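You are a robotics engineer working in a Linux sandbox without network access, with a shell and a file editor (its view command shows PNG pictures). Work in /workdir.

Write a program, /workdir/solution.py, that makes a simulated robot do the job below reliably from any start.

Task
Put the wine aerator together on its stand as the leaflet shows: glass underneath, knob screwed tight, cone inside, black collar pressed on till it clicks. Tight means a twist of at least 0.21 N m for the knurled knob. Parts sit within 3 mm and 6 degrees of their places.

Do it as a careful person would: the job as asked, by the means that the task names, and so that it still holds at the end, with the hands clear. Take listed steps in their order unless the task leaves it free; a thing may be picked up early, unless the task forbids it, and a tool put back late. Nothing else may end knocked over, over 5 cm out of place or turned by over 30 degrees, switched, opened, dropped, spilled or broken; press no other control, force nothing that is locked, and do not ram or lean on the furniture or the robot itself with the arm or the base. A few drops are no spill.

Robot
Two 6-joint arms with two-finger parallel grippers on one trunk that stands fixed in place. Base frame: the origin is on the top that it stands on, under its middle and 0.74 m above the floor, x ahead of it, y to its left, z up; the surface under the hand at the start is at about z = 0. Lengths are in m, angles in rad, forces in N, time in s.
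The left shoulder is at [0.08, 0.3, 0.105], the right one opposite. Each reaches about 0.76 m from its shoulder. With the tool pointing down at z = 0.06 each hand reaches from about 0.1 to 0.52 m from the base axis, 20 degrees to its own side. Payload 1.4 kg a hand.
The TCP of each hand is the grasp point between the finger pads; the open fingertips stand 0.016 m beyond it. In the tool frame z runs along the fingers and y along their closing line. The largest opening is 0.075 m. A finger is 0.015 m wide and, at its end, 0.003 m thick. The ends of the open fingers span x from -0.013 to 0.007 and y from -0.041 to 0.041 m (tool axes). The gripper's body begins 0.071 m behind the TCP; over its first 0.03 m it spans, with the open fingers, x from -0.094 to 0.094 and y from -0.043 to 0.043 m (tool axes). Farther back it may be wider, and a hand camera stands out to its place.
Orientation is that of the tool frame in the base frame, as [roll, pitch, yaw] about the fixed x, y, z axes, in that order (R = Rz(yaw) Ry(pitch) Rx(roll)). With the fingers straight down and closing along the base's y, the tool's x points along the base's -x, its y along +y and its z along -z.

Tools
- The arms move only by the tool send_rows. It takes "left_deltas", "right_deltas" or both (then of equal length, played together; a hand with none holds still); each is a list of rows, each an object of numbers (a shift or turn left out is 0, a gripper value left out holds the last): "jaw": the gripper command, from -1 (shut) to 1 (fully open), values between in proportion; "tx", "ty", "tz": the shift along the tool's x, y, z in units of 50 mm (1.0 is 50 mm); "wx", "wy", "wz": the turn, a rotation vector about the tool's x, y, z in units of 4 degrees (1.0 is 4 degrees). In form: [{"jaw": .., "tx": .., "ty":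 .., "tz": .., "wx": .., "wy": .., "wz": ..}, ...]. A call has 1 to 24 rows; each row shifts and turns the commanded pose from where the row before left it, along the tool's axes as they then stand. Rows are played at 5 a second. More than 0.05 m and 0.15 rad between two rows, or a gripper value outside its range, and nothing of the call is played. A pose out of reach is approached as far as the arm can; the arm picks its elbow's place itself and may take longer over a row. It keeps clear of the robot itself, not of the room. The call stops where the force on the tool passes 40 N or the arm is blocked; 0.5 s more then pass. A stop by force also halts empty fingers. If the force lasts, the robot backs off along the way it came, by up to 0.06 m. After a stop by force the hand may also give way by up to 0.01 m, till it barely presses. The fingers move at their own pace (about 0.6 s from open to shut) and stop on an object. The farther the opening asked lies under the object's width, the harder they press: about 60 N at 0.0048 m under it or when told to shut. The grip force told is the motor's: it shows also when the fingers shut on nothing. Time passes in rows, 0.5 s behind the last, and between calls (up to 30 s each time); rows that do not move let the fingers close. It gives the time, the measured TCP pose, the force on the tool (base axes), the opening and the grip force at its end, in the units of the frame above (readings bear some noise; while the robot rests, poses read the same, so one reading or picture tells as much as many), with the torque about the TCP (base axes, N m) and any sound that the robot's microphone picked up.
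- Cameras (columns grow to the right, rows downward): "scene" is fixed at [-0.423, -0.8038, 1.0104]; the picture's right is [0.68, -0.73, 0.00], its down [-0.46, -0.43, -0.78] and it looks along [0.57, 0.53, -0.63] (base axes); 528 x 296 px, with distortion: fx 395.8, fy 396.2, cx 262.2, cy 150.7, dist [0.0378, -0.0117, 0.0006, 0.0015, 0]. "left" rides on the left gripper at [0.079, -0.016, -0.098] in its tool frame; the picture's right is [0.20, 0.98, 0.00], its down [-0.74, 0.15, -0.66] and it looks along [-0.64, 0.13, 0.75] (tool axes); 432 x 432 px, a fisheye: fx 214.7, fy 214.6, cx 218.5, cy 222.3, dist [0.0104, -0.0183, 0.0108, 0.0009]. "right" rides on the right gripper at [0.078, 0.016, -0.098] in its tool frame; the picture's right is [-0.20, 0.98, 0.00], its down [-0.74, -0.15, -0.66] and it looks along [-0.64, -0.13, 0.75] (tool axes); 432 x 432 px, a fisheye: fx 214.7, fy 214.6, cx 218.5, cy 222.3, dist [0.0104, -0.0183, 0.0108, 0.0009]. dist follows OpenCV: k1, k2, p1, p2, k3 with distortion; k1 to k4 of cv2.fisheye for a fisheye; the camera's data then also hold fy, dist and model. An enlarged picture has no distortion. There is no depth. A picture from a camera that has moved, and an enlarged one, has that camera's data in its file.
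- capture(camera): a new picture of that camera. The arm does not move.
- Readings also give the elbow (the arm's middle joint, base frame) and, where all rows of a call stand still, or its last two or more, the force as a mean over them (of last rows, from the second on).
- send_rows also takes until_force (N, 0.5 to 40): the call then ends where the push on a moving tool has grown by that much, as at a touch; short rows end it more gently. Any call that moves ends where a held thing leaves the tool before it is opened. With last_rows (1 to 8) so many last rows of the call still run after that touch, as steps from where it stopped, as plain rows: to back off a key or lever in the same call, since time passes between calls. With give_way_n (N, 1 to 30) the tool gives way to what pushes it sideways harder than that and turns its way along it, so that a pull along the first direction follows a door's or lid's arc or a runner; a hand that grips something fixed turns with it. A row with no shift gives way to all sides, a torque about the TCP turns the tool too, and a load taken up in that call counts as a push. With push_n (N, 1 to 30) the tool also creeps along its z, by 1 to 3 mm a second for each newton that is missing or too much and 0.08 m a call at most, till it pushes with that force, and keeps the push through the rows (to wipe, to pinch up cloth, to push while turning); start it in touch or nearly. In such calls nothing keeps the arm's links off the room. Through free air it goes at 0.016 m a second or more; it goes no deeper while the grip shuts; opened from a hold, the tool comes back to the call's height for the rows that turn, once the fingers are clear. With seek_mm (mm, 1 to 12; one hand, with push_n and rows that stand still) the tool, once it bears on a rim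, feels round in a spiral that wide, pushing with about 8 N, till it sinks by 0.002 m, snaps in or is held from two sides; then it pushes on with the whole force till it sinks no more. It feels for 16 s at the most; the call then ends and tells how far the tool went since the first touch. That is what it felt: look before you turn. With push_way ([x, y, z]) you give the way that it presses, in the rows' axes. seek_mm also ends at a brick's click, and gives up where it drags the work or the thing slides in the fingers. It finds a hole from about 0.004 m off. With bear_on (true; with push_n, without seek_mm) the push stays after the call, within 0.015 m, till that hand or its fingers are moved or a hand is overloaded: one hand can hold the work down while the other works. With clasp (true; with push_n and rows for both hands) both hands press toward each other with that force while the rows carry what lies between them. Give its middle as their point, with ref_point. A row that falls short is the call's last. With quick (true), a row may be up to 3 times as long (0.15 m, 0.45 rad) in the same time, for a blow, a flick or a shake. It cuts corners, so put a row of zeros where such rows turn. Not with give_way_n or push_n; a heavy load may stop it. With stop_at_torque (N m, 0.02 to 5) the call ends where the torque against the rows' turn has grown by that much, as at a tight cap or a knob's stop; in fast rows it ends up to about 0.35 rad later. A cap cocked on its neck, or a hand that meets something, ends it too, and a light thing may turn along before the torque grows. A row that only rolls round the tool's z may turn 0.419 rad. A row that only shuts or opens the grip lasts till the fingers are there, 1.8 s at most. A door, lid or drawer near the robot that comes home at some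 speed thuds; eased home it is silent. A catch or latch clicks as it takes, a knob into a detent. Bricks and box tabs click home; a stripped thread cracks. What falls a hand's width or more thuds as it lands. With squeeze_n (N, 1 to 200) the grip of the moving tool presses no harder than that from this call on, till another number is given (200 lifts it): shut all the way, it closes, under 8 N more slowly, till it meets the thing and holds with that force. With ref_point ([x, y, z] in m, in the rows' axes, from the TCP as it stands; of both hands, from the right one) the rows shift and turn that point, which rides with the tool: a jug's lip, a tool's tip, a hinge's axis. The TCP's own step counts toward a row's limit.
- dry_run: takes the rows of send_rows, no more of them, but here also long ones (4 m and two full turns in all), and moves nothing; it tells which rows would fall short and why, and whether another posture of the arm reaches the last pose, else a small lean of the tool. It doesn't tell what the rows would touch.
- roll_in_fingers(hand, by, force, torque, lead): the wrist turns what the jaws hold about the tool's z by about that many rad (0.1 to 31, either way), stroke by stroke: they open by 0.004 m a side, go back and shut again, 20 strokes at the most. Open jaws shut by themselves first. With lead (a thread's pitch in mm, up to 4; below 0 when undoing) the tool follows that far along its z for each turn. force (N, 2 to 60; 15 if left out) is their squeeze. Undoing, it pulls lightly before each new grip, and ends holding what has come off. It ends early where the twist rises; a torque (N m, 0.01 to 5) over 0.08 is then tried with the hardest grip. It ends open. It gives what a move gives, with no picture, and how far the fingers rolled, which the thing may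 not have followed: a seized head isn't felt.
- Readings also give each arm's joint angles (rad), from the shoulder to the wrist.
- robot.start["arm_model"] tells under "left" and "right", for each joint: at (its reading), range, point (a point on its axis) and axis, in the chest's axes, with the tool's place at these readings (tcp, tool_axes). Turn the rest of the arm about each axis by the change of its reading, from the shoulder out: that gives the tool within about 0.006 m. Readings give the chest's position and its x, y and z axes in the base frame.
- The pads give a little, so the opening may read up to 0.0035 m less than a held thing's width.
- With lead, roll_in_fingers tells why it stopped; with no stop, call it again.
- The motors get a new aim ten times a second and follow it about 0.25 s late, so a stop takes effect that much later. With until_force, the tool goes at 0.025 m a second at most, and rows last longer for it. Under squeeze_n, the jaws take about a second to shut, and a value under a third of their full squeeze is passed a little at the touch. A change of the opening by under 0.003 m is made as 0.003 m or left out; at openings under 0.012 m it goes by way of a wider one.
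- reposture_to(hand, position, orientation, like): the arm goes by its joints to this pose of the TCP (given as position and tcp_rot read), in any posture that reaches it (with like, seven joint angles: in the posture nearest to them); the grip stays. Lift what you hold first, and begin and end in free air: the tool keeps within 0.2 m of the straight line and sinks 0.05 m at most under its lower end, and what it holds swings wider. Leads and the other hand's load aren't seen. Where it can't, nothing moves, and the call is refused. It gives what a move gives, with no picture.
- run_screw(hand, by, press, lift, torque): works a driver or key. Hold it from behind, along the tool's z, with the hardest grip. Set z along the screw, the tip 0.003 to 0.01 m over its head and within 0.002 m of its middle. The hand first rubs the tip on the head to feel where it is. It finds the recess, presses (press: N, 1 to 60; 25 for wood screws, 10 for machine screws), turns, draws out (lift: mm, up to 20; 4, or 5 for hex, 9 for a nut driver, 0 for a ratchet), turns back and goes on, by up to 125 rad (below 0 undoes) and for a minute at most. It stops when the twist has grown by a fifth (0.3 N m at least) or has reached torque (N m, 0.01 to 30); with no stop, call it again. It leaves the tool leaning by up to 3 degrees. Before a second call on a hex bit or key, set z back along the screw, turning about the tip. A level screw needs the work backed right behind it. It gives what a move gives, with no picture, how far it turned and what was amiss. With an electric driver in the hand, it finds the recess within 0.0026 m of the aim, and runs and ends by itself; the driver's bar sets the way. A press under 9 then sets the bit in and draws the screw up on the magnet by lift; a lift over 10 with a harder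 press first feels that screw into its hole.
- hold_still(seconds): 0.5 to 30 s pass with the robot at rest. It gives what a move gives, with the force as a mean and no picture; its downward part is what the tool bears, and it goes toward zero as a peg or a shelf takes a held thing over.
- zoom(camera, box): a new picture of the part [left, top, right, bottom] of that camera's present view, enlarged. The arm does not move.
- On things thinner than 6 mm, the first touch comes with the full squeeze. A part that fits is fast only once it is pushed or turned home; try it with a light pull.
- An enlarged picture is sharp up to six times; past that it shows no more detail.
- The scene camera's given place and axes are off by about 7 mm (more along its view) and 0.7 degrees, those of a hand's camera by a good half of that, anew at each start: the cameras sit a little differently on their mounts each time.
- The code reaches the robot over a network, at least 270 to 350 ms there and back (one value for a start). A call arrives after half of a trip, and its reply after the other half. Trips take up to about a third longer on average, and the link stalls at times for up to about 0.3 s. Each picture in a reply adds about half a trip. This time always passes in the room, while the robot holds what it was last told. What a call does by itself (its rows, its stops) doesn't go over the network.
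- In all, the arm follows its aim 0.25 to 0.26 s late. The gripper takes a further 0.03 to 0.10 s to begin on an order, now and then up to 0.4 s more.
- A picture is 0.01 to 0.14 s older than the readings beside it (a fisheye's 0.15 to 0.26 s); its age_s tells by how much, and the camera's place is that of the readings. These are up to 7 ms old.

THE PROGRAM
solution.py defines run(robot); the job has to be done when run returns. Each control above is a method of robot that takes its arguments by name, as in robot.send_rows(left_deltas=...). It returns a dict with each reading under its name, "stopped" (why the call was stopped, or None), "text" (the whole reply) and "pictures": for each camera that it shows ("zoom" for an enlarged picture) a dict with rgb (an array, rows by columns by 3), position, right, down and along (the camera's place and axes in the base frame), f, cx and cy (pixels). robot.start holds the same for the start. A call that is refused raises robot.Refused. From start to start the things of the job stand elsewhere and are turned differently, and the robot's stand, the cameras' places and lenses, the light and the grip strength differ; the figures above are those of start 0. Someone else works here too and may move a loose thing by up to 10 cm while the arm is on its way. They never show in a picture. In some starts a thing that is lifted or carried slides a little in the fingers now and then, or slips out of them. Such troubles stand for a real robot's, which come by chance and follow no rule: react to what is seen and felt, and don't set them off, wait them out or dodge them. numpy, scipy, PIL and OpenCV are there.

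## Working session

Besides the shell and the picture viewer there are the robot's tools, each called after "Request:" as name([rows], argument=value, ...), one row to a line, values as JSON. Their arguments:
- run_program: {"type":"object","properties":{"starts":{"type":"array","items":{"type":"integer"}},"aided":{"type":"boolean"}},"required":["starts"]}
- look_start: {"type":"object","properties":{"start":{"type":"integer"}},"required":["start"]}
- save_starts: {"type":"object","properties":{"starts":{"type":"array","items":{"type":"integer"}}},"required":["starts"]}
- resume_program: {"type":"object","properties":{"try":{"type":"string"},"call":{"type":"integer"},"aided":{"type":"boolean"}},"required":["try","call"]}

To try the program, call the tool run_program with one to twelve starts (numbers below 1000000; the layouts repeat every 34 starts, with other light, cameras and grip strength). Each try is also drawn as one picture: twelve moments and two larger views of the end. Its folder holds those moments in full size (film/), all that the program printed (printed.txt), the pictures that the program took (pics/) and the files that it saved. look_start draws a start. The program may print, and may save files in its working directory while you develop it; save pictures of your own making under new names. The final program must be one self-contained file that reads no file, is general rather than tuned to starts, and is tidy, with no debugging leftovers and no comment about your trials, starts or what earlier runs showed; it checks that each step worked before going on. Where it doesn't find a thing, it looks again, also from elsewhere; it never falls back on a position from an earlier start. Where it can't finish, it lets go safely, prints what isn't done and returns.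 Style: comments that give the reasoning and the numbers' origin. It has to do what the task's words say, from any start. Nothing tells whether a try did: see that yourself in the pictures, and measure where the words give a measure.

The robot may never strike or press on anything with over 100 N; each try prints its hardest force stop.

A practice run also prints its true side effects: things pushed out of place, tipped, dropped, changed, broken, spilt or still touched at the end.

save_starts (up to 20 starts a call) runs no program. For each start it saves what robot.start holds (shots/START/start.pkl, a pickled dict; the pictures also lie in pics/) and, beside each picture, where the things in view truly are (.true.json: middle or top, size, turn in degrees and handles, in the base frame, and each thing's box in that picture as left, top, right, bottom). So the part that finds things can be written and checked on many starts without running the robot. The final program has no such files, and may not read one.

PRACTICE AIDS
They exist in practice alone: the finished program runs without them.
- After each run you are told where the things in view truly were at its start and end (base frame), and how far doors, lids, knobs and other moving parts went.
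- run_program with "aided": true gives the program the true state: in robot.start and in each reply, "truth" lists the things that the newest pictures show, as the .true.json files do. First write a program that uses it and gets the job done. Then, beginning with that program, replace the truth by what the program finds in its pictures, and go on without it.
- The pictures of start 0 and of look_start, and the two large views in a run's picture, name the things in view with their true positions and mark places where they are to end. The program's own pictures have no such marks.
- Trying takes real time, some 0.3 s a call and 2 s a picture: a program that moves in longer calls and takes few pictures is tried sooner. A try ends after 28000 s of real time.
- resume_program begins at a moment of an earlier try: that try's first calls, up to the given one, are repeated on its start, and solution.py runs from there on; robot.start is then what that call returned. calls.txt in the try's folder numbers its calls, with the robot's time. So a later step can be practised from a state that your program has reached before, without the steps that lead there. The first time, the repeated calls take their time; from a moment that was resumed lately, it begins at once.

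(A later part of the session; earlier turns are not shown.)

Request:
run_program(starts=[173,174,175,176,177,178,179,180,181,182,183,184], aided=false)

```text
start 173: the program ran to its end; ended at 1661 s after 711 calls; force stops 0; side effects: none; picture: runs/053_start173/film.png
truly, at the start (base frame, m): slate base middle [0.175, 0.039, 0.03], turned -90.0 degrees; drip dish middle [0.371, 0.154, 0.009], turned -173.0 degrees; small tasting glass middle [0.36, -0.301, 0.037], turned -81.0 degrees; square column middle [0.261, 0.284, 0.01], turned 128.0 degrees; wooden arm middle [0.37, 0.297, 0.008], turned -98.0 degrees; aerator body middle [0.3, -0.102, 0.043], turned -141.0 degrees; spreader cone middle [0.286, -0.257, 0.023], turned 11.0 degrees; sediment sieve middle [0.214, -0.418, 0.012], turned 107.0 degrees; knurled knob middle [0.246, -0.188, 0.011], turned -121.0 degrees; pouring collar middle [0.39, -0.073, 0.022], turned 154.0 degrees; wine aerator leaflet middle [0.642, 0.263, 0.133], turned -85.0 degrees
truly, at the end (base frame, m): slate base middle [0.174, 0.038, 0.03], turned -92.0 degrees; drip dish middle [0.173, -0.002, 0.029], turned 139.0 degrees; small tasting glass middle [0.173, -0.002, 0.061], turned 70.0 degrees; square column middle [0.175, 0.088, 0.1], turned 88.0 degrees; wooden arm middle [0.174, 0.038, 0.158], turned -92.0 degrees; aerator body middle [0.173, -0.003, 0.159], turned -142.0 degrees; sediment sieve middle [0.173, -0.003, 0.237], turned -81.0 degrees; knurled knob middle [0.175, 0.087, 0.178], turned -23.0 degrees; pouring collar middle [0.173, -0.003, 0.216], turned -177.0 degrees
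Trouble: the glass is not where it was.
All steps are done.

start 174: the program ran to its end; ended at 1513 s after 699 calls; force stops 0; side effects: none; picture: runs/053_start174/film.png
truly, at the start (base frame, m): slate base middle [0.199, -0.025, 0.03], turned -18.0 degrees; drip dish middle [0.427, 0.238, 0.009], turned 130.0 degrees; small tasting glass middle [0.364, 0.045, 0.037], turned 154.0 degrees; square column middle [0.154, 0.219, 0.01], turned 107.0 degrees; wooden arm middle [0.259, 0.234, 0.008], turned -99.0 degrees; aerator body middle [0.438, -0.174, 0.043], turned -66.0 degrees; spreader cone middle [0.293, -0.184, 0.023], turned -3.0 degrees; sediment sieve middle [0.572, -0.2, 0.012], turned 13.0 degrees; knurled knob middle [0.379, 0.116, 0.011], turned 64.0 degrees; pouring collar middle [0.359, -0.077, 0.022], turned -157.0 degrees; wine aerator leaflet middle [0.636, 0.292, 0.133], turned -98.0 degrees
truly, at the end (base frame, m): slate base middle [0.199, -0.025, 0.03], turned -18.0 degrees; drip dish middle [0.238, -0.037, 0.029], turned 80.0 degrees; small tasting glass middle [0.237, -0.037, 0.061], turned 136.0 degrees; square column middle [0.152, -0.009, 0.1], turned -108.0 degrees; wooden arm middle [0.199, -0.025, 0.158], turned -19.0 degrees; aerator body middle [0.238, -0.039, 0.159], turned -30.0 degrees; sediment sieve middle [0.239, -0.039, 0.237], turned 54.0 degrees; knurled knob middle [0.153, -0.01, 0.178], turned 12.0 degrees; pouring collar middle [0.239, -0.039, 0.216], turned -140.0 degrees; wine aerator leaflet middle [0.636, 0.292, 0.133], turned -98.0 degrees
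All steps are done.

start 175: the program ran to its end; ended at 1516 s after 629 calls; force stops 0; side effects: none; picture: runs/053_start175/film.png
truly, at the start (base frame, m): slate base middle [0.319, -0.006, 0.03], turned -1.0 degrees; drip dish middle [0.372, 0.372, 0.009], turned 138.0 degrees; small tasting glass middle [0.434, -0.308, 0.037], turned -79.0 degrees; square column middle [0.256, 0.236, 0.01], turned 87.0 degrees; wooden arm middle [0.066, 0.14, 0.008], turned -177.0 degrees; aerator body middle [0.271, -0.14, 0.043], turned -12.0 degrees; spreader cone middle [0.394, -0.392, 0.023], turned 148.0 degrees; sediment sieve middle [0.2, -0.238, 0.012], turned -145.0 degrees; knurled knob middle [0.131, 0.012, 0.011], turned -49.0 degrees; pouring collar middle [0.359, -0.126, 0.022], turned -87.0 degrees; wine aerator leaflet middle [0.581, 0.33, 0.133], turned -84.0 degrees
truly, at the end (base frame, m): slate base middle [0.319, -0.006, 0.03], turned -1.0 degrees; drip dish middle [0.359, -0.007, 0.029], turned 77.0 degrees; small tasting glass middle [0.36, -0.008, 0.061], turned -27.0 degrees; square column middle [0.27, -0.006, 0.1], turned -91.0 degrees; wooden arm middle [0.319, -0.007, 0.158], turned -1.0 degrees; aerator body middle [0.36, -0.008, 0.159], turned 9.0 degrees; spreader cone middle [0.36, -0.007, 0.192], turned -158.0 degrees; sediment sieve middle [0.36, -0.007, 0.237], turned -75.0 degrees; knurled knob middle [0.27, -0.006, 0.178], turned -79.0 degrees; pouring collar middle [0.36, -0.008, 0.216], turned -77.0 degrees; wine aerator leaflet middle [0.581, 0.33, 0.133], turned -84.0 degrees
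All steps are done.

start 176: the program ran to its end; ended at 1705 s after 728 calls; force stops 0; side effects: none; picture: runs/053_start176/film.png
truly, at the start (base frame, m): slate base middle [0.238, -0.046, 0.03], turned -167.0 degrees; drip dish middle [0.312, 0.097, 0.009], turned 52.0 degrees; small tasting glass middle [0.226, -0.224, 0.037], turned -66.0 degrees; square column middle [0.269, 0.285, 0.01], turned 124.0 degrees; wooden arm middle [0.431, 0.009, 0.008], turned 66.0 degrees; aerator body middle [0.267, -0.453, 0.043], turned 64.0 degrees; spreader cone middle [0.333, -0.163, 0.023], turned 50.0 degrees; sediment sieve middle [0.406, -0.145, 0.012], turned -177.0 degrees; knurled knob middle [0.362, 0.188, 0.011], turned -64.0 degrees; pouring collar middle [0.501, -0.297, 0.022], turned -13.0 degrees; wine aerator leaflet middle [0.629, 0.23, 0.133], turned -82.0 degrees
truly, at the end (base frame, m): slate base middle [0.238, -0.046, 0.03], turned -168.0 degrees; drip dish middle [0.199, -0.055, 0.029], turned 24.0 degrees; small tasting glass middle [0.199, -0.054, 0.061], turned -67.0 degrees; square column middle [0.286, -0.035, 0.1], turned -78.0 degrees; wooden arm middle [0.238, -0.046, 0.158], turned -168.0 degrees; aerator body middle [0.198, -0.054, 0.159], turned 166.0 degrees; sediment sieve middle [0.197, -0.054, 0.237], turned -173.0 degrees; knurled knob middle [0.285, -0.036, 0.178], turned -82.0 degrees; pouring collar middle [0.197, -0.054, 0.216], turned 54.0 degrees; wine aerator leaflet middle [0.629, 0.23, 0.133], turned -82.0 degrees
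All steps are done.

start 177: the program ran to its end; ended at 1579 s after 630 calls; force stops 0; side effects: none; picture: runs/053_start177/film.png
truly, at the start (base frame, m): slate base middle [0.281, -0.061, 0.03], turned 147.0 degrees; drip dish middle [0.47, 0.02, 0.009], turned -118.0 degrees; small tasting glass middle [0.353, -0.227, 0.037], turned -79.0 degrees; square column middle [0.26, 0.133, 0.01], turned 90.0 degrees; wooden arm middle [0.341, 0.166, 0.008], turned -90.0 degrees; aerator body middle [0.519, -0.305, 0.043], turned -54.0 degrees; spreader cone middle [0.223, -0.239, 0.023], turned 68.0 degrees; sediment sieve middle [0.48, -0.173, 0.012], turned 37.0 degrees; knurled knob middle [0.126, 0.069, 0.011], turned -112.0 degrees; pouring collar middle [0.229, -0.452, 0.022], turned -46.0 degrees; wine aerator leaflet middle [0.657, 0.101, 0.133], turned -93.0 degrees
truly, at the end (base frame, m): slate base middle [0.281, -0.061, 0.03], turned 147.0 degrees; drip dish middle [0.248, -0.04, 0.029], turned -6.0 degrees; small tasting glass middle [0.249, -0.042, 0.061], turned -38.0 degrees; square column middle [0.322, -0.088, 0.1], turned -123.0 degrees; wooden arm middle [0.281, -0.061, 0.158], turned 147.0 degrees; aerator body middle [0.247, -0.039, 0.159], turned 1.0 degrees; spreader cone middle [0.247, -0.039, 0.192], turned 76.0 degrees; sediment sieve middle [0.246, -0.038, 0.237], turned 78.0 degrees; knurled knob middle [0.322, -0.088, 0.178], turned -176.0 degrees; pouring collar middle [0.246, -0.039, 0.216], turned 95.0 degrees
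All steps are done.

start 178: the program ran to its end; ended at 140 s after 101 calls; force stops 0; side effects: none; picture: runs/053_start178/film.png
truly, at the start (base frame, m): slate base middle [0.275, 0.017, 0.03], turned -70.0 degrees; drip dish middle [0.432, 0.452, 0.009], turned 110.0 degrees; small tasting glass middle [0.443, 0.008, 0.037], turned -134.0 degrees; square column middle [0.257, 0.333, 0.01], turned 98.0 degrees; wooden arm middle [0.435, 0.271, 0.008], turned 109.0 degrees; aerator body middle [0.515, -0.095, 0.043], turned 114.0 degrees; spreader cone middle [0.173, -0.236, 0.023], turned 130.0 degrees; sediment sieve middle [0.427, -0.236, 0.012], turned 26.0 degrees; knurled knob middle [0.467, 0.163, 0.011], turned 73.0 degrees; pouring collar middle [0.418, -0.13, 0.022], turned 119.0 degrees; wine aerator leaflet middle [0.621, 0.397, 0.133], turned -93.0 degrees
truly, at the end (base frame, m): slate base middle [0.275, 0.017, 0.03], turned -70.0 degrees; drip dish middle [0.432, 0.452, 0.009], turned 110.0 degrees; small tasting glass middle [0.443, 0.008, 0.037], turned -134.0 degrees; square column middle [0.257, 0.333, 0.01], turned 98.0 degrees; wooden arm middle [0.435, 0.271, 0.008], turned 109.0 degrees; aerator body middle [0.515, -0.095, 0.043], turned 114.0 degrees; spreader cone middle [0.173, -0.236, 0.023], turned 130.0 degrees; sediment sieve middle [0.427, -0.236, 0.012], turned 26.0 degrees; knurled knob middle [0.467, 0.163, 0.011], turned 73.0 degrees; pouring collar middle [0.418, -0.13, 0.022], turned 119.0 degrees
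Trouble: the right arm finds no free path.
Trouble: the right arm finds no free path.
Trouble: the right arm finds no free path.
Trouble: the right arm finds no free path.
Trouble: the right arm finds no free path.
Trouble: the right arm finds no free path.
Trouble: the right arm finds no free path.
Trouble: the right arm finds no free path.
Trouble: the right arm finds no free path.
Trouble: the right arm finds no free path.
Trouble: the right arm finds no free path.
Not done: dish, glass, column, arm, knob, body, cone, collar, sieve.

start 179: the program ran to its end; ended at 1852 s after 791 calls; force stops 0; side effects: none; picture: runs/053_start179/film.png
truly, at the start (base frame, m): slate base middle [0.322, -0.259, 0.03], turned 84.0 degrees; drip dish middle [0.459, -0.222, 0.009], turned -101.0 degrees; small tasting glass middle [0.136, -0.226, 0.037], turned 168.0 degrees; square column middle [0.244, 0.065, 0.01], turned 79.0 degrees; wooden arm middle [0.118, 0.013, 0.008], turned -97.0 degrees; aerator body middle [0.141, -0.377, 0.043], turned -137.0 degrees; spreader cone middle [0.189, -0.608, 0.023], turned -179.0 degrees; sediment sieve middle [0.349, -0.433, 0.012], turned -152.0 degrees; knurled knob middle [0.46, 0.037, 0.011], turned 30.0 degrees; pouring collar middle [0.336, -0.079, 0.022], turned 176.0 degrees; wine aerator leaflet middle [0.654, -0.028, 0.133], turned -86.0 degrees
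truly, at the end (base frame, m): slate base middle [0.322, -0.259, 0.03], turned 84.0 degrees; drip dish middle [0.326, -0.219, 0.029], turned -96.0 degrees; small tasting glass middle [0.325, -0.218, 0.061], turned -77.0 degrees; square column middle [0.317, -0.308, 0.1], turned -96.0 degrees; wooden arm middle [0.322, -0.259, 0.158], turned 84.0 degrees; aerator body middle [0.326, -0.218, 0.159], turned 10.0 degrees; spreader cone middle [0.327, -0.217, 0.192], turned -90.0 degrees; sediment sieve middle [0.326, -0.216, 0.237], turned -116.0 degrees; knurled knob middle [0.317, -0.307, 0.178], turned -19.0 degrees; pouring collar middle [0.326, -0.217, 0.216], turned 154.0 degrees
Trouble: the glass has shifted in the fingers.
Trouble: the right arm stopped: stopped in row 8 (right hand): the held thing left the tool; the commanded pose is now the measured one.
All steps are done.

start 180: the program ran to its end; ended at 1954 s after 897 calls; force stops 0; side effects: none; picture: runs/053_start180/film.png
truly, at the start (base frame, m): slate base middle [0.232, 0.084, 0.03], turned 140.0 degrees; drip dish middle [0.597, 0.273, 0.009], turned -2.0 degrees; small tasting glass middle [0.342, -0.139, 0.037], turned -63.0 degrees; square column middle [0.261, 0.295, 0.01], turned 70.0 degrees; wooden arm middle [0.424, 0.229, 0.008], turned -174.0 degrees; aerator body middle [0.283, -0.077, 0.043], turned 0.0 degrees; spreader cone middle [-0.005, -0.179, 0.023], turned 23.0 degrees; sediment sieve middle [0.175, -0.097, 0.012], turned 138.0 degrees; knurled knob middle [0.477, 0.117, 0.011], turned 12.0 degrees; pouring collar middle [0.382, -0.003, 0.022], turned 139.0 degrees; wine aerator leaflet middle [0.658, -0.01, 0.133], turned -146.0 degrees
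truly, at the end (base frame, m): slate base middle [0.232, 0.084, 0.03], turned 140.0 degrees; drip dish middle [0.202, 0.11, 0.029], turned -30.0 degrees; small tasting glass middle [0.203, 0.11, 0.061], turned -22.0 degrees; square column middle [0.27, 0.052, 0.1], turned 50.0 degrees; wooden arm middle [0.232, 0.084, 0.158], turned 140.0 degrees; aerator body middle [0.201, 0.11, 0.159], turned 31.0 degrees; sediment sieve middle [0.2, 0.111, 0.237], turned -158.0 degrees; knurled knob middle [0.269, 0.052, 0.178], turned -20.0 degrees; pouring collar middle [0.201, 0.111, 0.216], turned 174.0 degrees
All steps are done.

start 181: the program ran to its end; ended at 1697 s after 722 calls; force stops 0; side effects: none; picture: runs/053_start181/film.png
truly, at the start (base frame, m): slate base middle [0.346, -0.102, 0.03], turned 82.0 degrees; drip dish middle [0.369, 0.323, 0.009], turned 151.0 degrees; small tasting glass middle [0.383, -0.351, 0.037], turned 71.0 degrees; square column middle [0.242, 0.148, 0.01], turned 92.0 degrees; wooden arm middle [0.099, 0.05, 0.008], turned -100.0 degrees; aerator body middle [0.141, -0.462, 0.043], turned 73.0 degrees; spreader cone middle [0.252, -0.425, 0.023], turned 160.0 degrees; sediment sieve middle [0.482, -0.226, 0.012], turned -97.0 degrees; knurled knob middle [0.447, 0.104, 0.011], turned -65.0 degrees; pouring collar middle [0.158, -0.106, 0.022], turned 23.0 degrees; wine aerator leaflet middle [0.635, 0.077, 0.133], turned -98.0 degrees
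truly, at the end (base frame, m): slate base middle [0.346, -0.102, 0.03], turned 82.0 degrees; drip dish middle [0.353, -0.062, 0.029], turned 113.0 degrees; small tasting glass middle [0.352, -0.063, 0.061], turned 116.0 degrees; square column middle [0.339, -0.151, 0.1], turned 82.0 degrees; wooden arm middle [0.347, -0.102, 0.158], turned 81.0 degrees; aerator body middle [0.354, -0.062, 0.159], turned -146.0 degrees; spreader cone middle [0.355, -0.061, 0.192], turned -73.0 degrees; sediment sieve middle [0.354, -0.061, 0.237], turned -72.0 degrees; knurled knob middle [0.339, -0.15, 0.178], turned -91.0 degrees; pouring collar middle [0.354, -0.061, 0.216], turned 48.0 degrees
All steps are done.
Not seen in place at the end: sieve.

start 182: the program ran to its end; ended at 1811 s after 846 calls; force stops 0; side effects: none; picture: runs/053_start182/film.png
truly, at the start (base frame, m): slate base middle [0.327, 0.168, 0.03], turned 1.0 degrees; drip dish middle [0.412, 0.641, 0.009], turned 94.0 degrees; small tasting glass middle [0.265, 0.01, 0.037], turned 166.0 degrees; square column middle [0.254, 0.511, 0.01], turned 90.0 degrees; wooden arm middle [0.358, 0.409, 0.008], turned -35.0 degrees; aerator body middle [0.257, 0.274, 0.043], turned -74.0 degrees; spreader cone middle [0.153, -0.106, 0.023], turned -106.0 degrees; knurled knob middle [0.082, 0.468, 0.011], turned 160.0 degrees; pouring collar middle [0.227, 0.371, 0.022], turned 107.0 degrees; wine aerator leaflet middle [0.626, 0.602, 0.133], turned -100.0 degrees
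truly, at the end (base frame, m): slate base middle [0.327, 0.168, 0.03], turned 1.0 degrees; drip dish middle [0.367, 0.169, 0.029], turned -122.0 degrees; small tasting glass middle [0.366, 0.169, 0.061], turned -170.0 degrees; square column middle [0.277, 0.167, 0.1], turned -89.0 degrees; wooden arm middle [0.327, 0.167, 0.158], turned 0.0 degrees; aerator body middle [0.368, 0.167, 0.159], turned -22.0 degrees; spreader cone middle [0.368, 0.168, 0.192], turned -53.0 degrees; sediment sieve middle [0.368, 0.167, 0.237], turned -168.0 degrees; knurled knob middle [0.278, 0.167, 0.178], turned -2.0 degrees; pouring collar middle [0.368, 0.167, 0.216], turned 132.0 degrees
Trouble: the arm is not where it was.
All steps are done.

start 183: the program ran to its end; ended at 2006 s after 864 calls; force stops 0; side effects: none; picture: runs/053_start183/film.png
truly, at the start (base frame, m): slate base middle [0.331, 0.032, 0.03], turned -40.0 degrees; drip dish middle [0.029, 0.157, 0.009], turned 104.0 degrees; small tasting glass middle [0.46, -0.213, 0.037], turned -37.0 degrees; square column middle [0.231, 0.246, 0.01], turned 91.0 degrees; wooden arm middle [0.352, 0.31, 0.008], turned 60.0 degrees; aerator body middle [0.365, -0.165, 0.043], turned 52.0 degrees; spreader cone middle [0.253, -0.286, 0.023], turned -70.0 degrees; sediment sieve middle [0.214, -0.133, 0.012], turned 96.0 degrees; knurled knob middle [0.152, 0.039, 0.011], turned -129.0 degrees; pouring collar middle [0.442, -0.34, 0.022], turned 36.0 degrees; wine aerator leaflet middle [0.555, 0.239, 0.133], turned -89.0 degrees
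truly, at the end (base frame, m): slate base middle [0.33, 0.031, 0.03], turned -41.0 degrees; drip dish middle [0.361, 0.005, 0.029], turned 108.0 degrees; small tasting glass middle [0.361, 0.005, 0.061], turned -1.0 degrees; square column middle [0.293, 0.063, 0.1], turned -41.0 degrees; wooden arm middle [0.33, 0.031, 0.158], turned -41.0 degrees; aerator body middle [0.361, 0.003, 0.159], turned 58.0 degrees; spreader cone middle [0.361, 0.002, 0.192], turned -44.0 degrees; sediment sieve middle [0.362, 0.002, 0.237], turned 118.0 degrees; knurled knob middle [0.293, 0.063, 0.178], turned -159.0 degrees; pouring collar middle [0.361, 0.003, 0.216], turned 85.0 degrees
Trouble: the left arm stopped: stopped in row 13 (left hand): the arm was blocked; the commanded pose is now the measured one.
Trouble: the left arm stopped: stopped in row 13 (left hand): the arm was blocked; the commanded pose is now the measured one.
Trouble: the left arm stopped: stopped in row 13 (left hand): the arm was blocked; the commanded pose is now the measured one.
Trouble: the left arm stopped: stopped in row 13 (left hand): the arm was blocked; the commanded pose is now the measured one.
Trouble: the left arm stopped: stopped in row 13 (left hand): the arm was blocked; the commanded pose is now the measured one.
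Trouble: the left arm stopped: stopped in row 13 (left hand): the arm was blocked; the commanded pose is now the measured one.
Trouble: the left arm stopped: stopped in row 13 (left hand): the arm was blocked; the commanded pose is now the measured one.
Trouble: the left arm stopped: stopped in row 13 (left hand): the arm was blocked; the commanded pose is now the measured one.
All steps are done.

start 184: the program ran to its end; ended at 1614 s after 714 calls; force stops 0; side effects: none; picture: runs/053_start184/film.png
truly, at the start (base frame, m): slate base middle [0.324, -0.088, 0.03], turned -173.0 degrees; drip dish middle [0.43, 0.216, 0.009], turned -43.0 degrees; small tasting glass middle [0.236, -0.294, 0.037], turned -103.0 degrees; square column middle [0.185, 0.012, 0.01], turned 99.0 degrees; wooden arm middle [0.358, 0.084, 0.008], turned -61.0 degrees; aerator body middle [0.351, -0.38, 0.043], turned -6.0 degrees; spreader cone middle [0.39, -0.252, 0.023], turned 62.0 degrees; sediment sieve middle [0.13, -0.13, 0.012], turned 56.0 degrees; knurled knob middle [0.35, 0.277, 0.011], turned -70.0 degrees; pouring collar middle [0.212, -0.465, 0.022], turned -46.0 degrees; wine aerator leaflet middle [0.623, 0.102, 0.133], turned -88.0 degrees
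truly, at the end (base frame, m): slate base middle [0.324, -0.088, 0.03], turned -173.0 degrees; drip dish middle [0.284, -0.093, 0.029], turned -91.0 degrees; small tasting glass middle [0.283, -0.091, 0.061], turned -112.0 degrees; square column middle [0.373, -0.081, 0.1], turned 97.0 degrees; wooden arm middle [0.324, -0.087, 0.158], turned -173.0 degrees; aerator body middle [0.283, -0.092, 0.159], turned 147.0 degrees; sediment sieve middle [0.283, -0.092, 0.237], turned 78.0 degrees; knurled knob middle [0.372, -0.081, 0.178], turned -93.0 degrees; pouring collar middle [0.283, -0.092, 0.216], turned 66.0 degrees
Trouble: the glass is not where it was.
Trouble: the right arm stopped: stopped in row 6 (right hand): the held thing left the tool; the commanded pose is now the measured one.
All steps are done.
```

View /workdir/runs/053_start178/film.png

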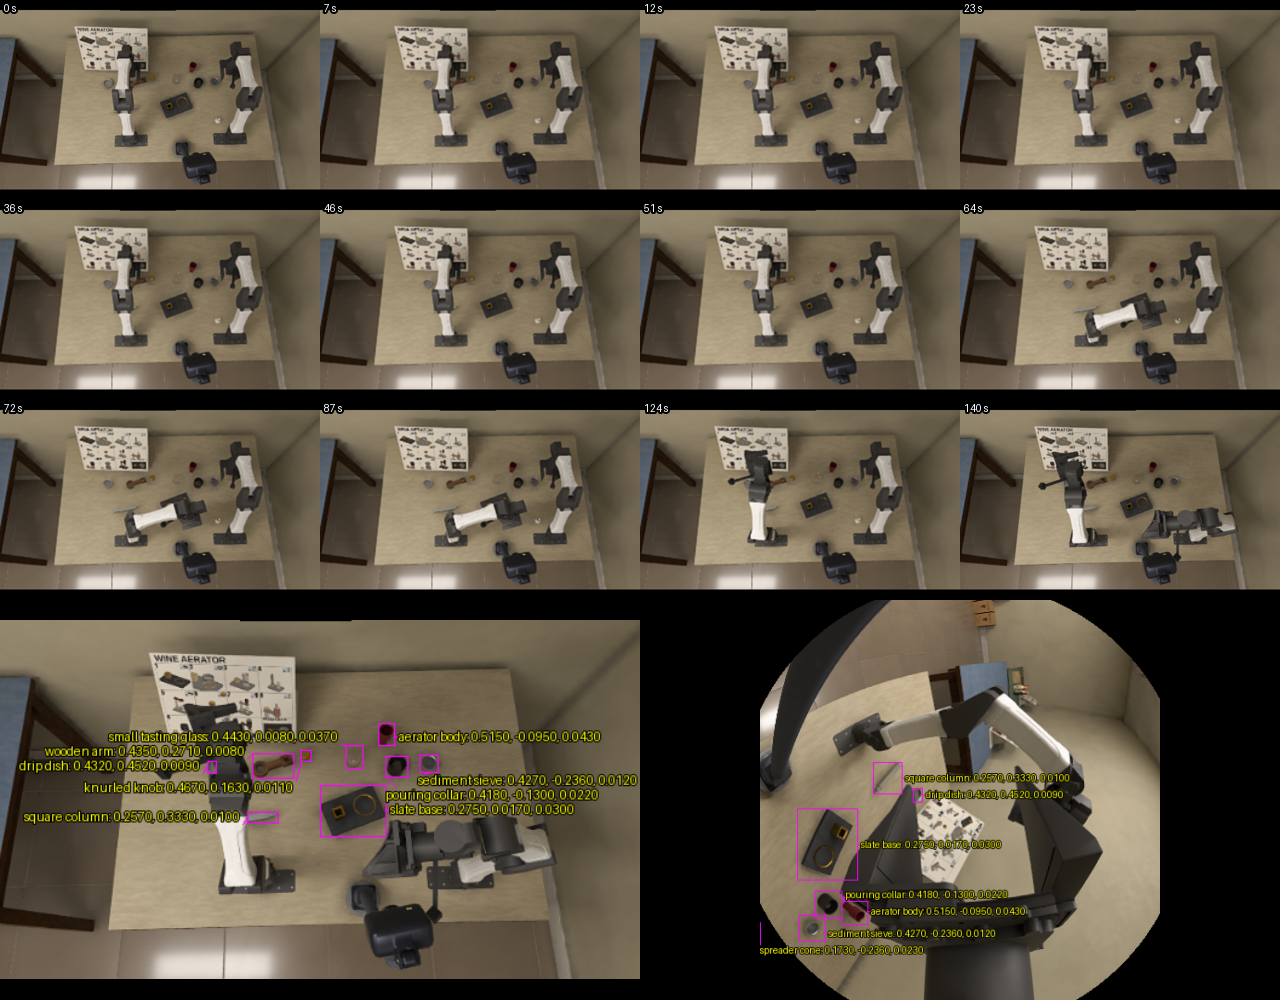

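```bash
cd /workdir && cat src/rig.py; cut -c1-200 runs/053_start178/calls.txt | grep -v -e capture -e zoom | head -40
```

```text
# ======================================================================================================================
# Moving and looking
# ======================================================================================================================

# Of a rightly placed outline only 0.3 to 0.6 lies on sure edges, as steel and clear parts have faint ones; of a wrong
# one, by chance, about 0.1.
GOOD_FIT, SURE_FIT = 0.17, 0.3


class Trouble(Exception):
    """A step did not go as planned; the job takes stock and goes on from what it then sees."""


class Rig:
    """The robot's arms and cameras, tied to the belief."""

    def __init__(self, robot):
        self.robot, self.belief, self.opening, self.grip, self.heard = robot, Belief(), {}, {}, ""
        self.read(robot.start)
        self.planner = Planner(self.belief)
        # Rows count from the commanded pose, which no reading gives, so it is kept here.
        self.aim = {hand: read_pose(robot.start, hand) for hand in SIDE}
        self.lens = {camera: View(picture) for camera, picture in robot.start["pictures"].items()}
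        # The task gives the scene camera's error as 7 mm, more along its view, and 0.7 degrees; a hand's is half that.
        T = self.lens["scene"].T
        self.belief.put("scene camera", None, T, spread(np.array([7, 7, 14]), 0.7))
        for hand in SIDE:
            self.belief.put(hand + " camera", hand, MOUNT[hand], spread(3.5, 0.35))

    def read(self, reply):
        """Take in a reply's readings. The tool's pose has more digits than the joints, so they are reckoned from it."""
        self.reply = reply
        for hand in SIDE:
            q, finer = read_joints(reply, hand), ik(hand, read_pose(reply, hand))[0]
            self.belief.moved(hand, finer if abs(finer - q).max() < 0.02 else q)
            self.opening[hand] = reply[hand + "_gripper_width"]

    def call(self, control, **arguments):
        """Use one of the robot's controls, and keep what its microphone heard."""
        try:
            reply = getattr(self.robot, control)(**arguments)
        except self.robot.Refused as refusal:
            raise Trouble(f"{control} was refused: {refusal}")
        self.heard += "".join(row for row in reply["text"].splitlines() if row.startswith("heard"))
        return reply

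    def held(self, hand):
        return next((name for name in PARTS if self.belief.parent.get(name) == hand), None)

    def grasps(self, hand):
        """The pads give, so the opening reads up to 3.5 mm under the part's width."""
        return -0.005 < self.opening[hand] - self.grip[hand].width < 0.003

    # ---- moving

    def send(self, hand, rows, **options):
        for i in range(0, len(rows), 24):
            self.read(self.call("send_rows", **{hand + "_deltas": rows[i:i + 24]}, **options))
            if self.reply["stopped"]:
                self.aim[hand] = read_pose(self.reply, hand)
                raise Trouble(f"the {hand} arm stopped: {self.reply['stopped']}")
            # The robot's own guard holds a row back without stopping the call. The tremble's few mm don't matter.
            short = re.search(r"would meet.*?short by ([.\d]+) m", self.reply["text"])
            if short and float(short[1]) > 0.007:
                self.aim[hand] = read_pose(self.reply, hand)
                self.planner.barred[hand].append(self.belief.joints[hand])
                raise Trouble(f"the {hand} arm comes too near the robot itself")

    def play(self, hand, Q):
        """Command these joint readings one after the other, as rows of at most 0.035 m and 0.12 rad."""
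        rows = []
        for goal in fk(hand, Q):
            for T in line(self.aim[hand], goal, 0.035, 0.12):
                D = inv(self.aim[hand]) @ T
                steps = np.r_[D[:3, 3] / 0.05, rotvec(D[:3, :3]) / np.radians(4)]
                rows.append(dict(zip(("tx", "ty", "tz", "wx", "wy", "wz"), steps.tolist())))
                self.aim[hand] = T
        self.send(hand, rows)

    def jaws(self, hand, opening, squeeze=200):
        self.send(hand, [{"jaw": float(np.clip(opening / 0.0375 - 1, -1, 1))}], squeeze_n=squeeze)

    def shaken(self, hand, Q, swing=0.9):
        """Joint waypoints with a tremble that lifts the joints' friction, dying away at the last one.

        A joint sticks anywhere within its band, which is its friction over its stiffness; the shoulder's grows with
        the load. Swung to and fro by ever less, it comes to rest in the middle. The elbow swings against the shoulder,
        so that the tool hardly moves."""
        reach = np.linalg.norm(fk(hand, Q[-1])[:2, 3] - [0.06, 0.3 * SIDE[hand]])
        band = np.array([0.005, 0.002 + 0.031 * reach, -0.0115, 0.012, 0.010, 0.0085])
        size = np.r_[np.full(len(Q) - 1, swing), np.linspace(1.85, 0.4, 12), 0]
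        Q = np.vstack([Q, np.tile(Q[-1], (12, 1))])
        return Q + (size * (-1) ** np.arange(len(Q)))[:, None] * band

    def anchor(self, hand):
        """At rest in free air the tool hangs where its command puts it, so the reading tells the command's sag.

        Under 2 mm, the difference is as likely what is left of the friction, and is only taken in part."""
        now = read_pose(self.reply, hand)
        d = between(self.aim[hand], now)
        share = 0.4 if np.linalg.norm(d[:3]) < 0.002 else 0.8
        self.aim[hand] = nudge(self.aim[hand], share * d, self.aim[hand][:3, 3])

    def ease(self, hand, T, step=0.008, free=True, bias=0):
        """Go straight to a true tool pose, to about half a millimetre. Free: nothing is touched there."""
        q = np.clip(self.planner.solve(hand, T)[0], Q_LOW + 0.02, Q_HIGH - 0.02)
        if np.linalg.norm(between(fk(hand, q + self.belief.correction(hand)), T)[:3]) > 0.02:
            raise Trouble(f"a pose is out of the {hand} arm's reach")
        self.play(hand, self.shaken(hand, ik(hand, line(self.aim[hand], fk(hand, q + bias), step, 0.05))[0]))
        if free:
            self.anchor(hand)

    def travel(self, hand, q):
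        """Go round everything to these joint readings, at about 0.11 m/s, and slowing at each corner."""
        name = self.held(hand)
        load = None if name is None else balls((apply(self.belief.local[name], SHAPES[name].skin), 3, 4))
        way = self.planner.path(hand, self.belief.joints[hand], q, self.opening[hand], load)
        if way is None:
            raise Trouble(f"the {hand} arm finds no free path")
        Q = []
        for a, b in zip(way, way[1:]):
            tips = fk(hand, np.linspace(a, b, 9))[:, :3, 3]
            n = int(max(np.linalg.norm(np.diff(tips, axis=0), axis=1).sum() / 0.022, abs(b - a).max() / 0.07)) + 2
            u = np.linspace(0, 1, n + 1)[1:, None]
            Q += [*(a + (b - a) * (u - 0.6 * np.sin(2 * np.pi * u) / (2 * np.pi))), b]
        self.play(hand, np.vstack([Q, self.shaken(hand, q[None])]))
        self.anchor(hand)

    # ---- looking

    def blank(self, camera):
        """The camera's view as it is believed to stand, without a new picture."""
        view = copy.copy(self.lens[camera])
        view.T = self.belief.pose(camera + " camera")
        view.camera = camera
        return view

    def picture(self, camera, P=None):
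        """A new picture, enlarged so that it just holds the points P if they are given."""
        view = self.blank(camera)
        box = None if P is None else view.box(P)
        if box is None:
            picture = self.call("capture", camera=camera)["pictures"][camera]
        else:
            picture = self.call("zoom", camera=camera, box=box)["pictures"]["zoom"]
        new = View(picture)
        new.T, new.camera = view.T, camera
        return new

    def screens(self, camera, name):
        """What may hide a thing from a camera: shape, pose and slack."""
        b = self.belief
        found = [(SHAPES[other], b.pose(other), -0.0003) for other in SHAPES if other in b.local and other != name]
        rough = [MAST_BALLS[:, :4], *(foot[:, :4] for foot in FOOT_BALLS.values())]
        for hand in SIDE:
            found.append((gripper(round(self.opening[hand] * 1000)), b.pose(hand), 0.0006 if hand == camera else 0.002))
            if hand != camera:
                centres, radii, _ = arm_balls(hand, b.joints[hand] + b.correction(hand), self.opening[hand])
                rough.append(np.c_[centres, radii][radii > 0.015])
        rough = np.vstack(rough)
        return found + [(Balls(rough[:, :3], rough[:, 3]), np.eye(4), 0.0)]

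    def match(self, view, name, shape=None):
        """Fit a thing in a picture. Gives the quality (None: out of sight), what could be learnt, and the pose.

        A fit counts for nothing if it is farther from the belief than chi-square 30, one in 25000 for six numbers."""
        b, frame = self.belief, view.camera + " camera"
        view.T = b.pose(frame)
        T0, D = b.seen_from(name, frame)
        screens = self.screens(view.camera, name) if shape is None else ()
        shape = shape or SHAPES[name]
        E = outline(view, shape, T0, screens)
        if len(E) < 25:
            return None, None, T0
        P = apply(T0, E[:, :3])
        if name in SHAPES:
            # A thing that is 1 % smaller than its model seems 1 % farther away.
            ray = P.mean(0) - view.T[:3, 3]
            T0, D[:3, b.slot[name + " size"]] = moved_by(T0, b.error[name + " size"] * ray), ray[:, None]
        # The glass bends what shows through it, and the leaflet's board is only roughly modelled.
        floor = fit_floor(view, P, T0[:3, 3]) * {"glass": 5, "leaflet": 60}.get(name, 1)
        cov = D @ b.P @ D.T + floor + spread(0.3, 0.3)
        T, H, quality = locate(view, shape, T0, cov, screens)
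        x, info = between(T0, T), np.linalg.inv(cov)
        self.note(view, name, T0, T, quality, x @ info @ x, len(E), cov)
        soften = np.linalg.inv(np.eye(6) + H @ floor)
        return quality * (x @ info @ x < 30), (D, soften @ H, soften @ (H + info) @ x), T

    def pushed(self, name, mm):
        """Allow that a thing on the table has been pushed a little, and turned by as many degrees."""
        if self.belief.parent[name] is None:
            self.belief.loosen(name, on_table(self.belief.pose(name), mm, mm * (name in TURNED), 0))

    def jolted(self, name, mm, degrees):
        """Allow that a part has shifted in the fingers or in its seat."""
        grip = self.grip.get(self.belief.parent[name])
        self.belief.loosen(name, grip.play(mm, degrees) if grip else play_of(name, mm, degrees))

    def measure(self, view, name, roam=0, least=GOOD_FIT):
        """Learn from a thing's fit if that is good, and tell whether it is (None: out of sight).

        With roam, a fit in doubt gives way to one a quarter better, as far off as the thing may have shifted."""
        b = self.belief
        quality, lesson, _ = self.match(view, name)
        if quality is None:
            return None
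        if roam and quality < SURE_FIT:
            kept = b.P.copy()
            # A scrap of outline that already fits fairly must not drag the whole stand along.
            self.pushed(b.root(name), 8 if b.parent[name] is None else 4 if quality < GOOD_FIT else 1)
            if b.parent[name] in SIDE:
                self.jolted(name, 4 * roam, 6 * roam)
            elif b.parent[name]:
                self.jolted(name, 0.5, 1.2)
            rival = self.match(view, name)
            if (rival[0] or 0) > 1.25 * max(quality, GOOD_FIT):
                quality, lesson, _ = rival
            else:
                b.P = kept
        # The edges of clear glass are faint: it fits about 0.7 times as well as the other parts.
        seen = bool(quality >= least * (0.7 if name == "glass" else 1))
        if seen:
            b.learn(*lesson)
        return seen

    def look(self, camera, names, P=None, roam=0, least=GOOD_FIT):
        """Measure things in one picture of the points P, or of the first thing as a whole, with room for the doubt."""
        view = self.blank(camera)
        T = self.belief.pose(names[0])
        E = outline(view, SHAPES[names[0]], T, self.screens(camera, names[0]), 2.0 if camera in SIDE else 0.7)
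        if len(E) < 12:
            return dict.fromkeys(names)
        P = apply(T, E[:, :3]) if P is None else P
        doubt = self.belief.doubt(names[0], camera + " camera")[:3, :3]
        margin = 0.007 * max(roam, 1) + 2.5 * np.sqrt(np.trace(doubt) / 2)
        view = self.picture(camera, padded(P, margin))
        return {name: self.measure(view, name, roam, least) for name in names}

    def look_aside(self, hand, names, P=None):
        """Measure things with the two other cameras: they see the depth that this hand's can only judge by size."""
        for camera in ("scene", OTHER[hand]):
            self.look(camera, names, P)

    def find_fingers(self, hand):
        """The open fingers in a hand's picture tell how its camera sits on the mount."""
        quality, lesson, _ = self.match(self.picture(hand), hand, gripper(round(self.opening[hand] * 1000), True))
        if (quality or 0) >= GOOD_FIT:
            self.belief.learn(*lesson)
66 58.1 s send_rows
67 63.7 s send_rows
68 66.5 s send_rows
98 124.3 s send_rows
99 129.0 s send_rows
100 134.6 s send_rows
101 140.3 s send_rows
```

```bash
cd /workdir && cat runs/053_start178/calls.txt | awk '{printf "%s:%s:%s ", $1,$2,$4}'; echo; ls runs/053_start178 runs/053_start178/pics | head -30; cat mk.sh rs.sh fin.sh; cat exp/harness.py | head -120; cat exp/e17.py
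```

```text
1:0.2:capture 2:0.8:capture 3:1.5:capture 4:2.3:zoom 5:2.8:zoom 6:3.4:zoom 7:3.9:zoom 8:4.4:zoom 9:4.9:zoom 10:5.5:zoom 11:6.0:zoom 12:6.6:zoom 13:7.1:zoom 14:7.7:zoom 15:8.3:zoom 16:8.8:zoom 17:9.3:zoom 18:9.8:zoom 19:10.4:zoom 20:10.9:zoom 21:11.4:zoom 22:11.9:zoom 23:12.5:zoom 24:13.0:zoom 25:13.6:zoom 26:14.1:zoom 27:14.6:zoom 28:15.2:zoom 29:16.3:zoom 30:17.3:zoom 31:18.8:zoom 32:20.4:zoom 33:21.3:zoom 34:22.0:zoom 35:23.3:zoom 36:24.0:zoom 37:30.2:zoom 38:31.0:zoom 39:31.8:zoom 40:32.8:zoom 41:33.6:zoom 42:34.6:zoom 43:35.5:zoom 44:36.4:zoom 45:37.1:capture 46:38.0:capture 47:38.6:zoom 48:39.1:zoom 49:39.5:zoom 50:40.1:zoom 51:40.8:zoom 52:42.8:zoom 53:43.5:zoom 54:44.2:zoom 55:45.0:capture 56:46.0:capture 57:46.5:zoom 58:47.0:zoom 59:47.6:zoom 60:48.1:zoom 61:48.6:zoom 62:49.1:zoom 63:50.5:zoom 64:51.4:zoom 65:52.3:zoom 66:58.1:send_rows 67:63.7:send_rows 68:66.5:send_rows 69:66.9:capture 70:67.7:zoom 71:68.2:zoom 72:68.7:zoom 73:69.2:zoom 74:69.7:zoom 75:70.3:zoom 76:70.8:zoom 77:71.3:zoom 78:71.8:zoom 79:72.4:zoom 80:72.9:zoom 81:73.5:zoom 82:74.0:zoom 83:74.5:zoom 84:75.0:zoom 85:75.5:zoom 86:76.0:zoom 87:76.5:zoom 88:77.1:zoom 89:77.6:zoom 90:78.1:zoom 91:78.6:zoom 92:79.2:zoom 93:79.7:zoom 94:80.2:zoom 95:86.7:zoom 96:87.8:zoom 97:88.5:zoom 98:124.3:send_rows 99:129.0:send_rows 100:134.6:send_rows 101:140.3:send_rows 
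runs/053_start178:
calls.txt
film
film.png
pics
printed.txt
solution.py

runs/053_start178/pics:
000_left.json
000_left.png
000_right.json
000_right.png
000_scene.json
000_scene.png
001_left.json
001_left.png
002_right.json
002_right.png
003_scene.json
003_scene.png
004_zoom.json
004_zoom.png
005_zoom.json
005_zoom.png
006_zoom.json
006_zoom.png
007_zoom.json
007_zoom.png
008_zoom.json
#!/bin/bash
# usage: mk.sh [exp files...]  -> solution.py (core + dev files)
cat src/{kin,cam,shape,parts,spec,body,fit,belief,plan,rig,spot,find,job}.py "$@" > solution.py
#!/bin/bash
# usage: rs.sh RUN CALL NSTEPS  -> solution.py that goes on from a checkpoint until NSTEPS steps are done
cat > exp/resume.py <<F
class Enough(BaseException): pass
def run(robot):
    class K(J):
        def advance(j,name):
            if len(j.done)>=$3: raise Enough
            super().advance(name)
        def find_fingers(j,h): pass
    def f():
        j=restore(dev(K),robot,'$1',$2); j.planner.caution=1
        try: finish(j)
        except Enough: pass
    logged(f)
F
./mk.sh exp/util.py exp/harness.py exp/e17.py exp/resume.py
#!/bin/bash
# the final program: the sources without the logging lines
cd /workdir; cat src/{kin,cam,shape,parts,spec,body,fit,belief,plan,rig,spot,find,job}.py | grep -v '^ *self\.\(say\|note\)(' > ${1:-solution.py}
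import pickle,time,traceback,os
class Spy:
    """counts calls, keeps the last truth"""
    def __init__(s,robot,n=0): s.robot=robot; s.start=robot.start; s.Refused=robot.Refused; s.n=n; s.truth=tru(robot.start); s.clock=robot.start['clock']; s.job=None; s.fresh=set(s.truth); s.was_held=set(); s.last=None
    def __getattr__(s,k):
        f=getattr(s.robot,k)
        def g(**a):
            if s.clock>4500: raise RuntimeError('too long')
            s.n+=1; r=f(**a); t=tru(r); s.clock=r.get('clock',s.clock); s.last=r
            if k!='send_rows': s.fresh=set(t)
            for n,v in t.items():
                o=s.truth.get(n); held=s.job is not None and s.job.belief.parent.get(n) in SIDE
                if o and not held and n not in s.was_held and (np.linalg.norm(np.subtract(v['centre'],o['centre']))>.0035 or abs(v['tilt']-o['tilt'])>5) and n!='knob':
                    print('   MOVED',s.n,n,o['centre'],'->',v['centre'],o['yaw'],v['yaw'],'tilt',v['tilt'])
                s.was_held=(set(s.was_held)-{n})|({n} if held else set())
            s.truth.update(t)
            if k=='send_rows':
                extra=[l for l in r['text'].split('\n') if not l.startswith(('left_','right_','clock','chest','stops so far','left joints allow','right joints allow'))]
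                if any(extra): print('   TEXT',s.n,' | '.join(extra)[:300])
            return r
        return g
def dev(base):
  class Dev(base):
    fits=[]
    def say(s,*a): print('%3d %4.0fs cpu%4.0f'%(s.robot.n,s.robot.clock,time.process_time()),*a,flush=True)
    def note(s,view,name,T0,T,q,m,n,cov=None):
        t=s.robot.truth.get(name); e=''
        if t: e=(1000*(apply(T,SHAPES[name].middle)-t['centre'])).round(0)
        print('      fit%d@%d %s %s q=%.2f m=%.1f n=%d move'%(len(s.fits),s.robot.n,view.camera,name,q,m,n),err(T0,T),'vs truth',e)
        s.fits.append(dict(view={k:getattr(view,k) for k in ('T','f','c','model','dist','size','camera')},name=name,T0=T0,T=T,q=q,m=m,n=n,cov=cov,call=s.robot.n,truth=dict(s.robot.truth),
            things={k:s.belief.pose(k) for k in SHAPES if k in s.belief.local},parent=dict(s.belief.parent),hands={h:(s.belief.pose(h),s.opening[h],s.belief.joints[h]+s.belief.correction(h)) for h in SIDE}))
    def dump(s): pickle.dump(s.fits,open('fits.pkl','wb'))
    def advance(s,name):
        s.checkpoint(); super().advance(name)
    def checkpoint(s):
        def plain(v):
            if isinstance(v,View): return ('View',{a:getattr(v,a) for a in ('rgb','T','f','c','model','dist','size')})
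            if isinstance(v,Grip): return ('Grip',v.__dict__)
            if isinstance(v,Trace): return ('Trace',v.__dict__)
            if isinstance(v,dict): return {k:plain(x) for k,x in v.items()}
            return v
        p=s.planner
        d=dict(belief=s.belief.__dict__,planner=dict(rest=p.rest,failed=p.failed,barred=p.barred,free=p.free.points,table=p.table.points),truth=s.robot.truth,
               more=plain({k:v for k,v in s.__dict__.items() if k not in ('belief','planner','robot','reply','hints')}))
        pickle.dump(d,open('ck_%d.pkl'%s.robot.n,'wb')); s.dump()
  return Dev
def restore(cls,robot,run,n):
    d=pickle.load(open(f'/workdir/runs/{run}/ck_{n}.pkl','rb')); s=cls.__new__(cls); s.robot=Spy(robot,n); s.robot.job=s; s.robot.truth={**d['truth'],**s.robot.truth}
    s.belief=Belief(); s.belief.__dict__.update(d['belief'])
    def full(v):
        if isinstance(v,tuple) and len(v)==2 and v[0]=='View': o=View.__new__(View); o.__dict__.update(v[1]); return o
        if isinstance(v,tuple) and len(v)==2 and v[0]=='Grip': return Grip(**{'key':0,**v[1]})
        if isinstance(v,tuple) and len(v)==2 and v[0]=='Trace': return Trace(**v[1])
        if isinstance(v,dict): return {k:full(x) for k,x in v.items()}
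        return v
    s.__dict__.update(full(d['more'])); s.planner=p=Planner(s.belief); p.rest=d['planner']['rest']; p.failed=d['planner']['failed']; p.barred=d['planner'].get('barred',p.barred); p.free=ConvexHull(d['planner']['free']); p.table=ConvexHull(d['planner']['table'])
    s.reply=robot.start
    return s
def logged(f):
    """run f with all prints going to log.txt; print only a digest"""
    import sys,io
    out=sys.stdout; sys.stdout=open('log.txt','w',buffering=1)
    try: f()
    except Exception: traceback.print_exc(file=sys.stdout)
    sys.stdout.close(); sys.stdout=out
    L=open('log.txt').read().split('\n')
    print('\n'.join(l[:130] for l in [l for l in L[:-3] if l.startswith(('Trouble',))][:4]+L[-3:]))
def verdict(j):
    """errors of the parts against their places, by the last truth"""
    for c in ('scene','left','right'): j.robot.capture(camera=c)
    t=j.robot.truth
    if 'base' not in t: return 'no truth'
    T={'base':truth_pose(t['base'],'base')}; o=[]; T['base'][2,3]=0
    for n,s in STEPS.items():
        T[n]=T[s.on]@(shift(z=KNOB_HOME) if n=='knob' else shift(z=.078) if n=='collar' else seat_of(n))
        if n in t:
            d=1000*np.linalg.norm(apply(T[n],SHAPES[n].middle)-t[n]['centre'])
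            if d>2.1 or t[n]['tilt']>3: o.append('%s %.1fmm %.0fdeg'%(n,d,t[n]['tilt']))
            if n in ('dish','body','collar'): T[n][:3,3]=t[n]['centre']-SHAPES[n].middle
    return o
def finish(j):
    try: j.work()
    finally: j.say('DONE',len(j.done),verdict(j)); j.dump()
class Logging:
    def scan(j,cam,*a):
        j.say('scan',cam,list(j.lost)); super().scan(cam,*a)
    def panorama(j,cam,P):
        v=super().panorama(cam,P)
        if v is not None:
            k=j.robot.n; cv2.imwrite(f'pano_{k}_{cam}.png',v.rgb[:,:,::-1])
            pickle.dump(dict(view={a:getattr(v,a) for a in ('T','f','c','model','dist','size','camera')},truth=dict(j.robot.truth),belief=j.belief.__dict__,opening=j.opening,
              things={n:j.belief.pose(n) for n in SHAPES if n in j.belief.local}),open(f'pano_{k}_{cam}.pkl','wb'))
        return v
    def find_lost(j):
        names=list(j.lost)
        if names and j.planner.table is not None: j.checkpoint()
        super().find_lost()
        for n in names:
            t=j.robot.truth.get(n)
            if t and n in j.belief.local:
                T=j.belief.pose(n); j.say('FOUND',n,j.belief.parent[n],(1000*(apply(T,SHAPES[n].middle)-t['centre'])).round(0),'tilt %.0f/%.0f'%(np.degrees(np.arccos(np.clip(T[2,2],-1,1))),t['tilt']))
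class J(Logging,Job): pass
def run(robot):
    def f():
        j=dev(J)(Spy(robot)); j.robot.job=j; finish(j)
    logged(f)
```

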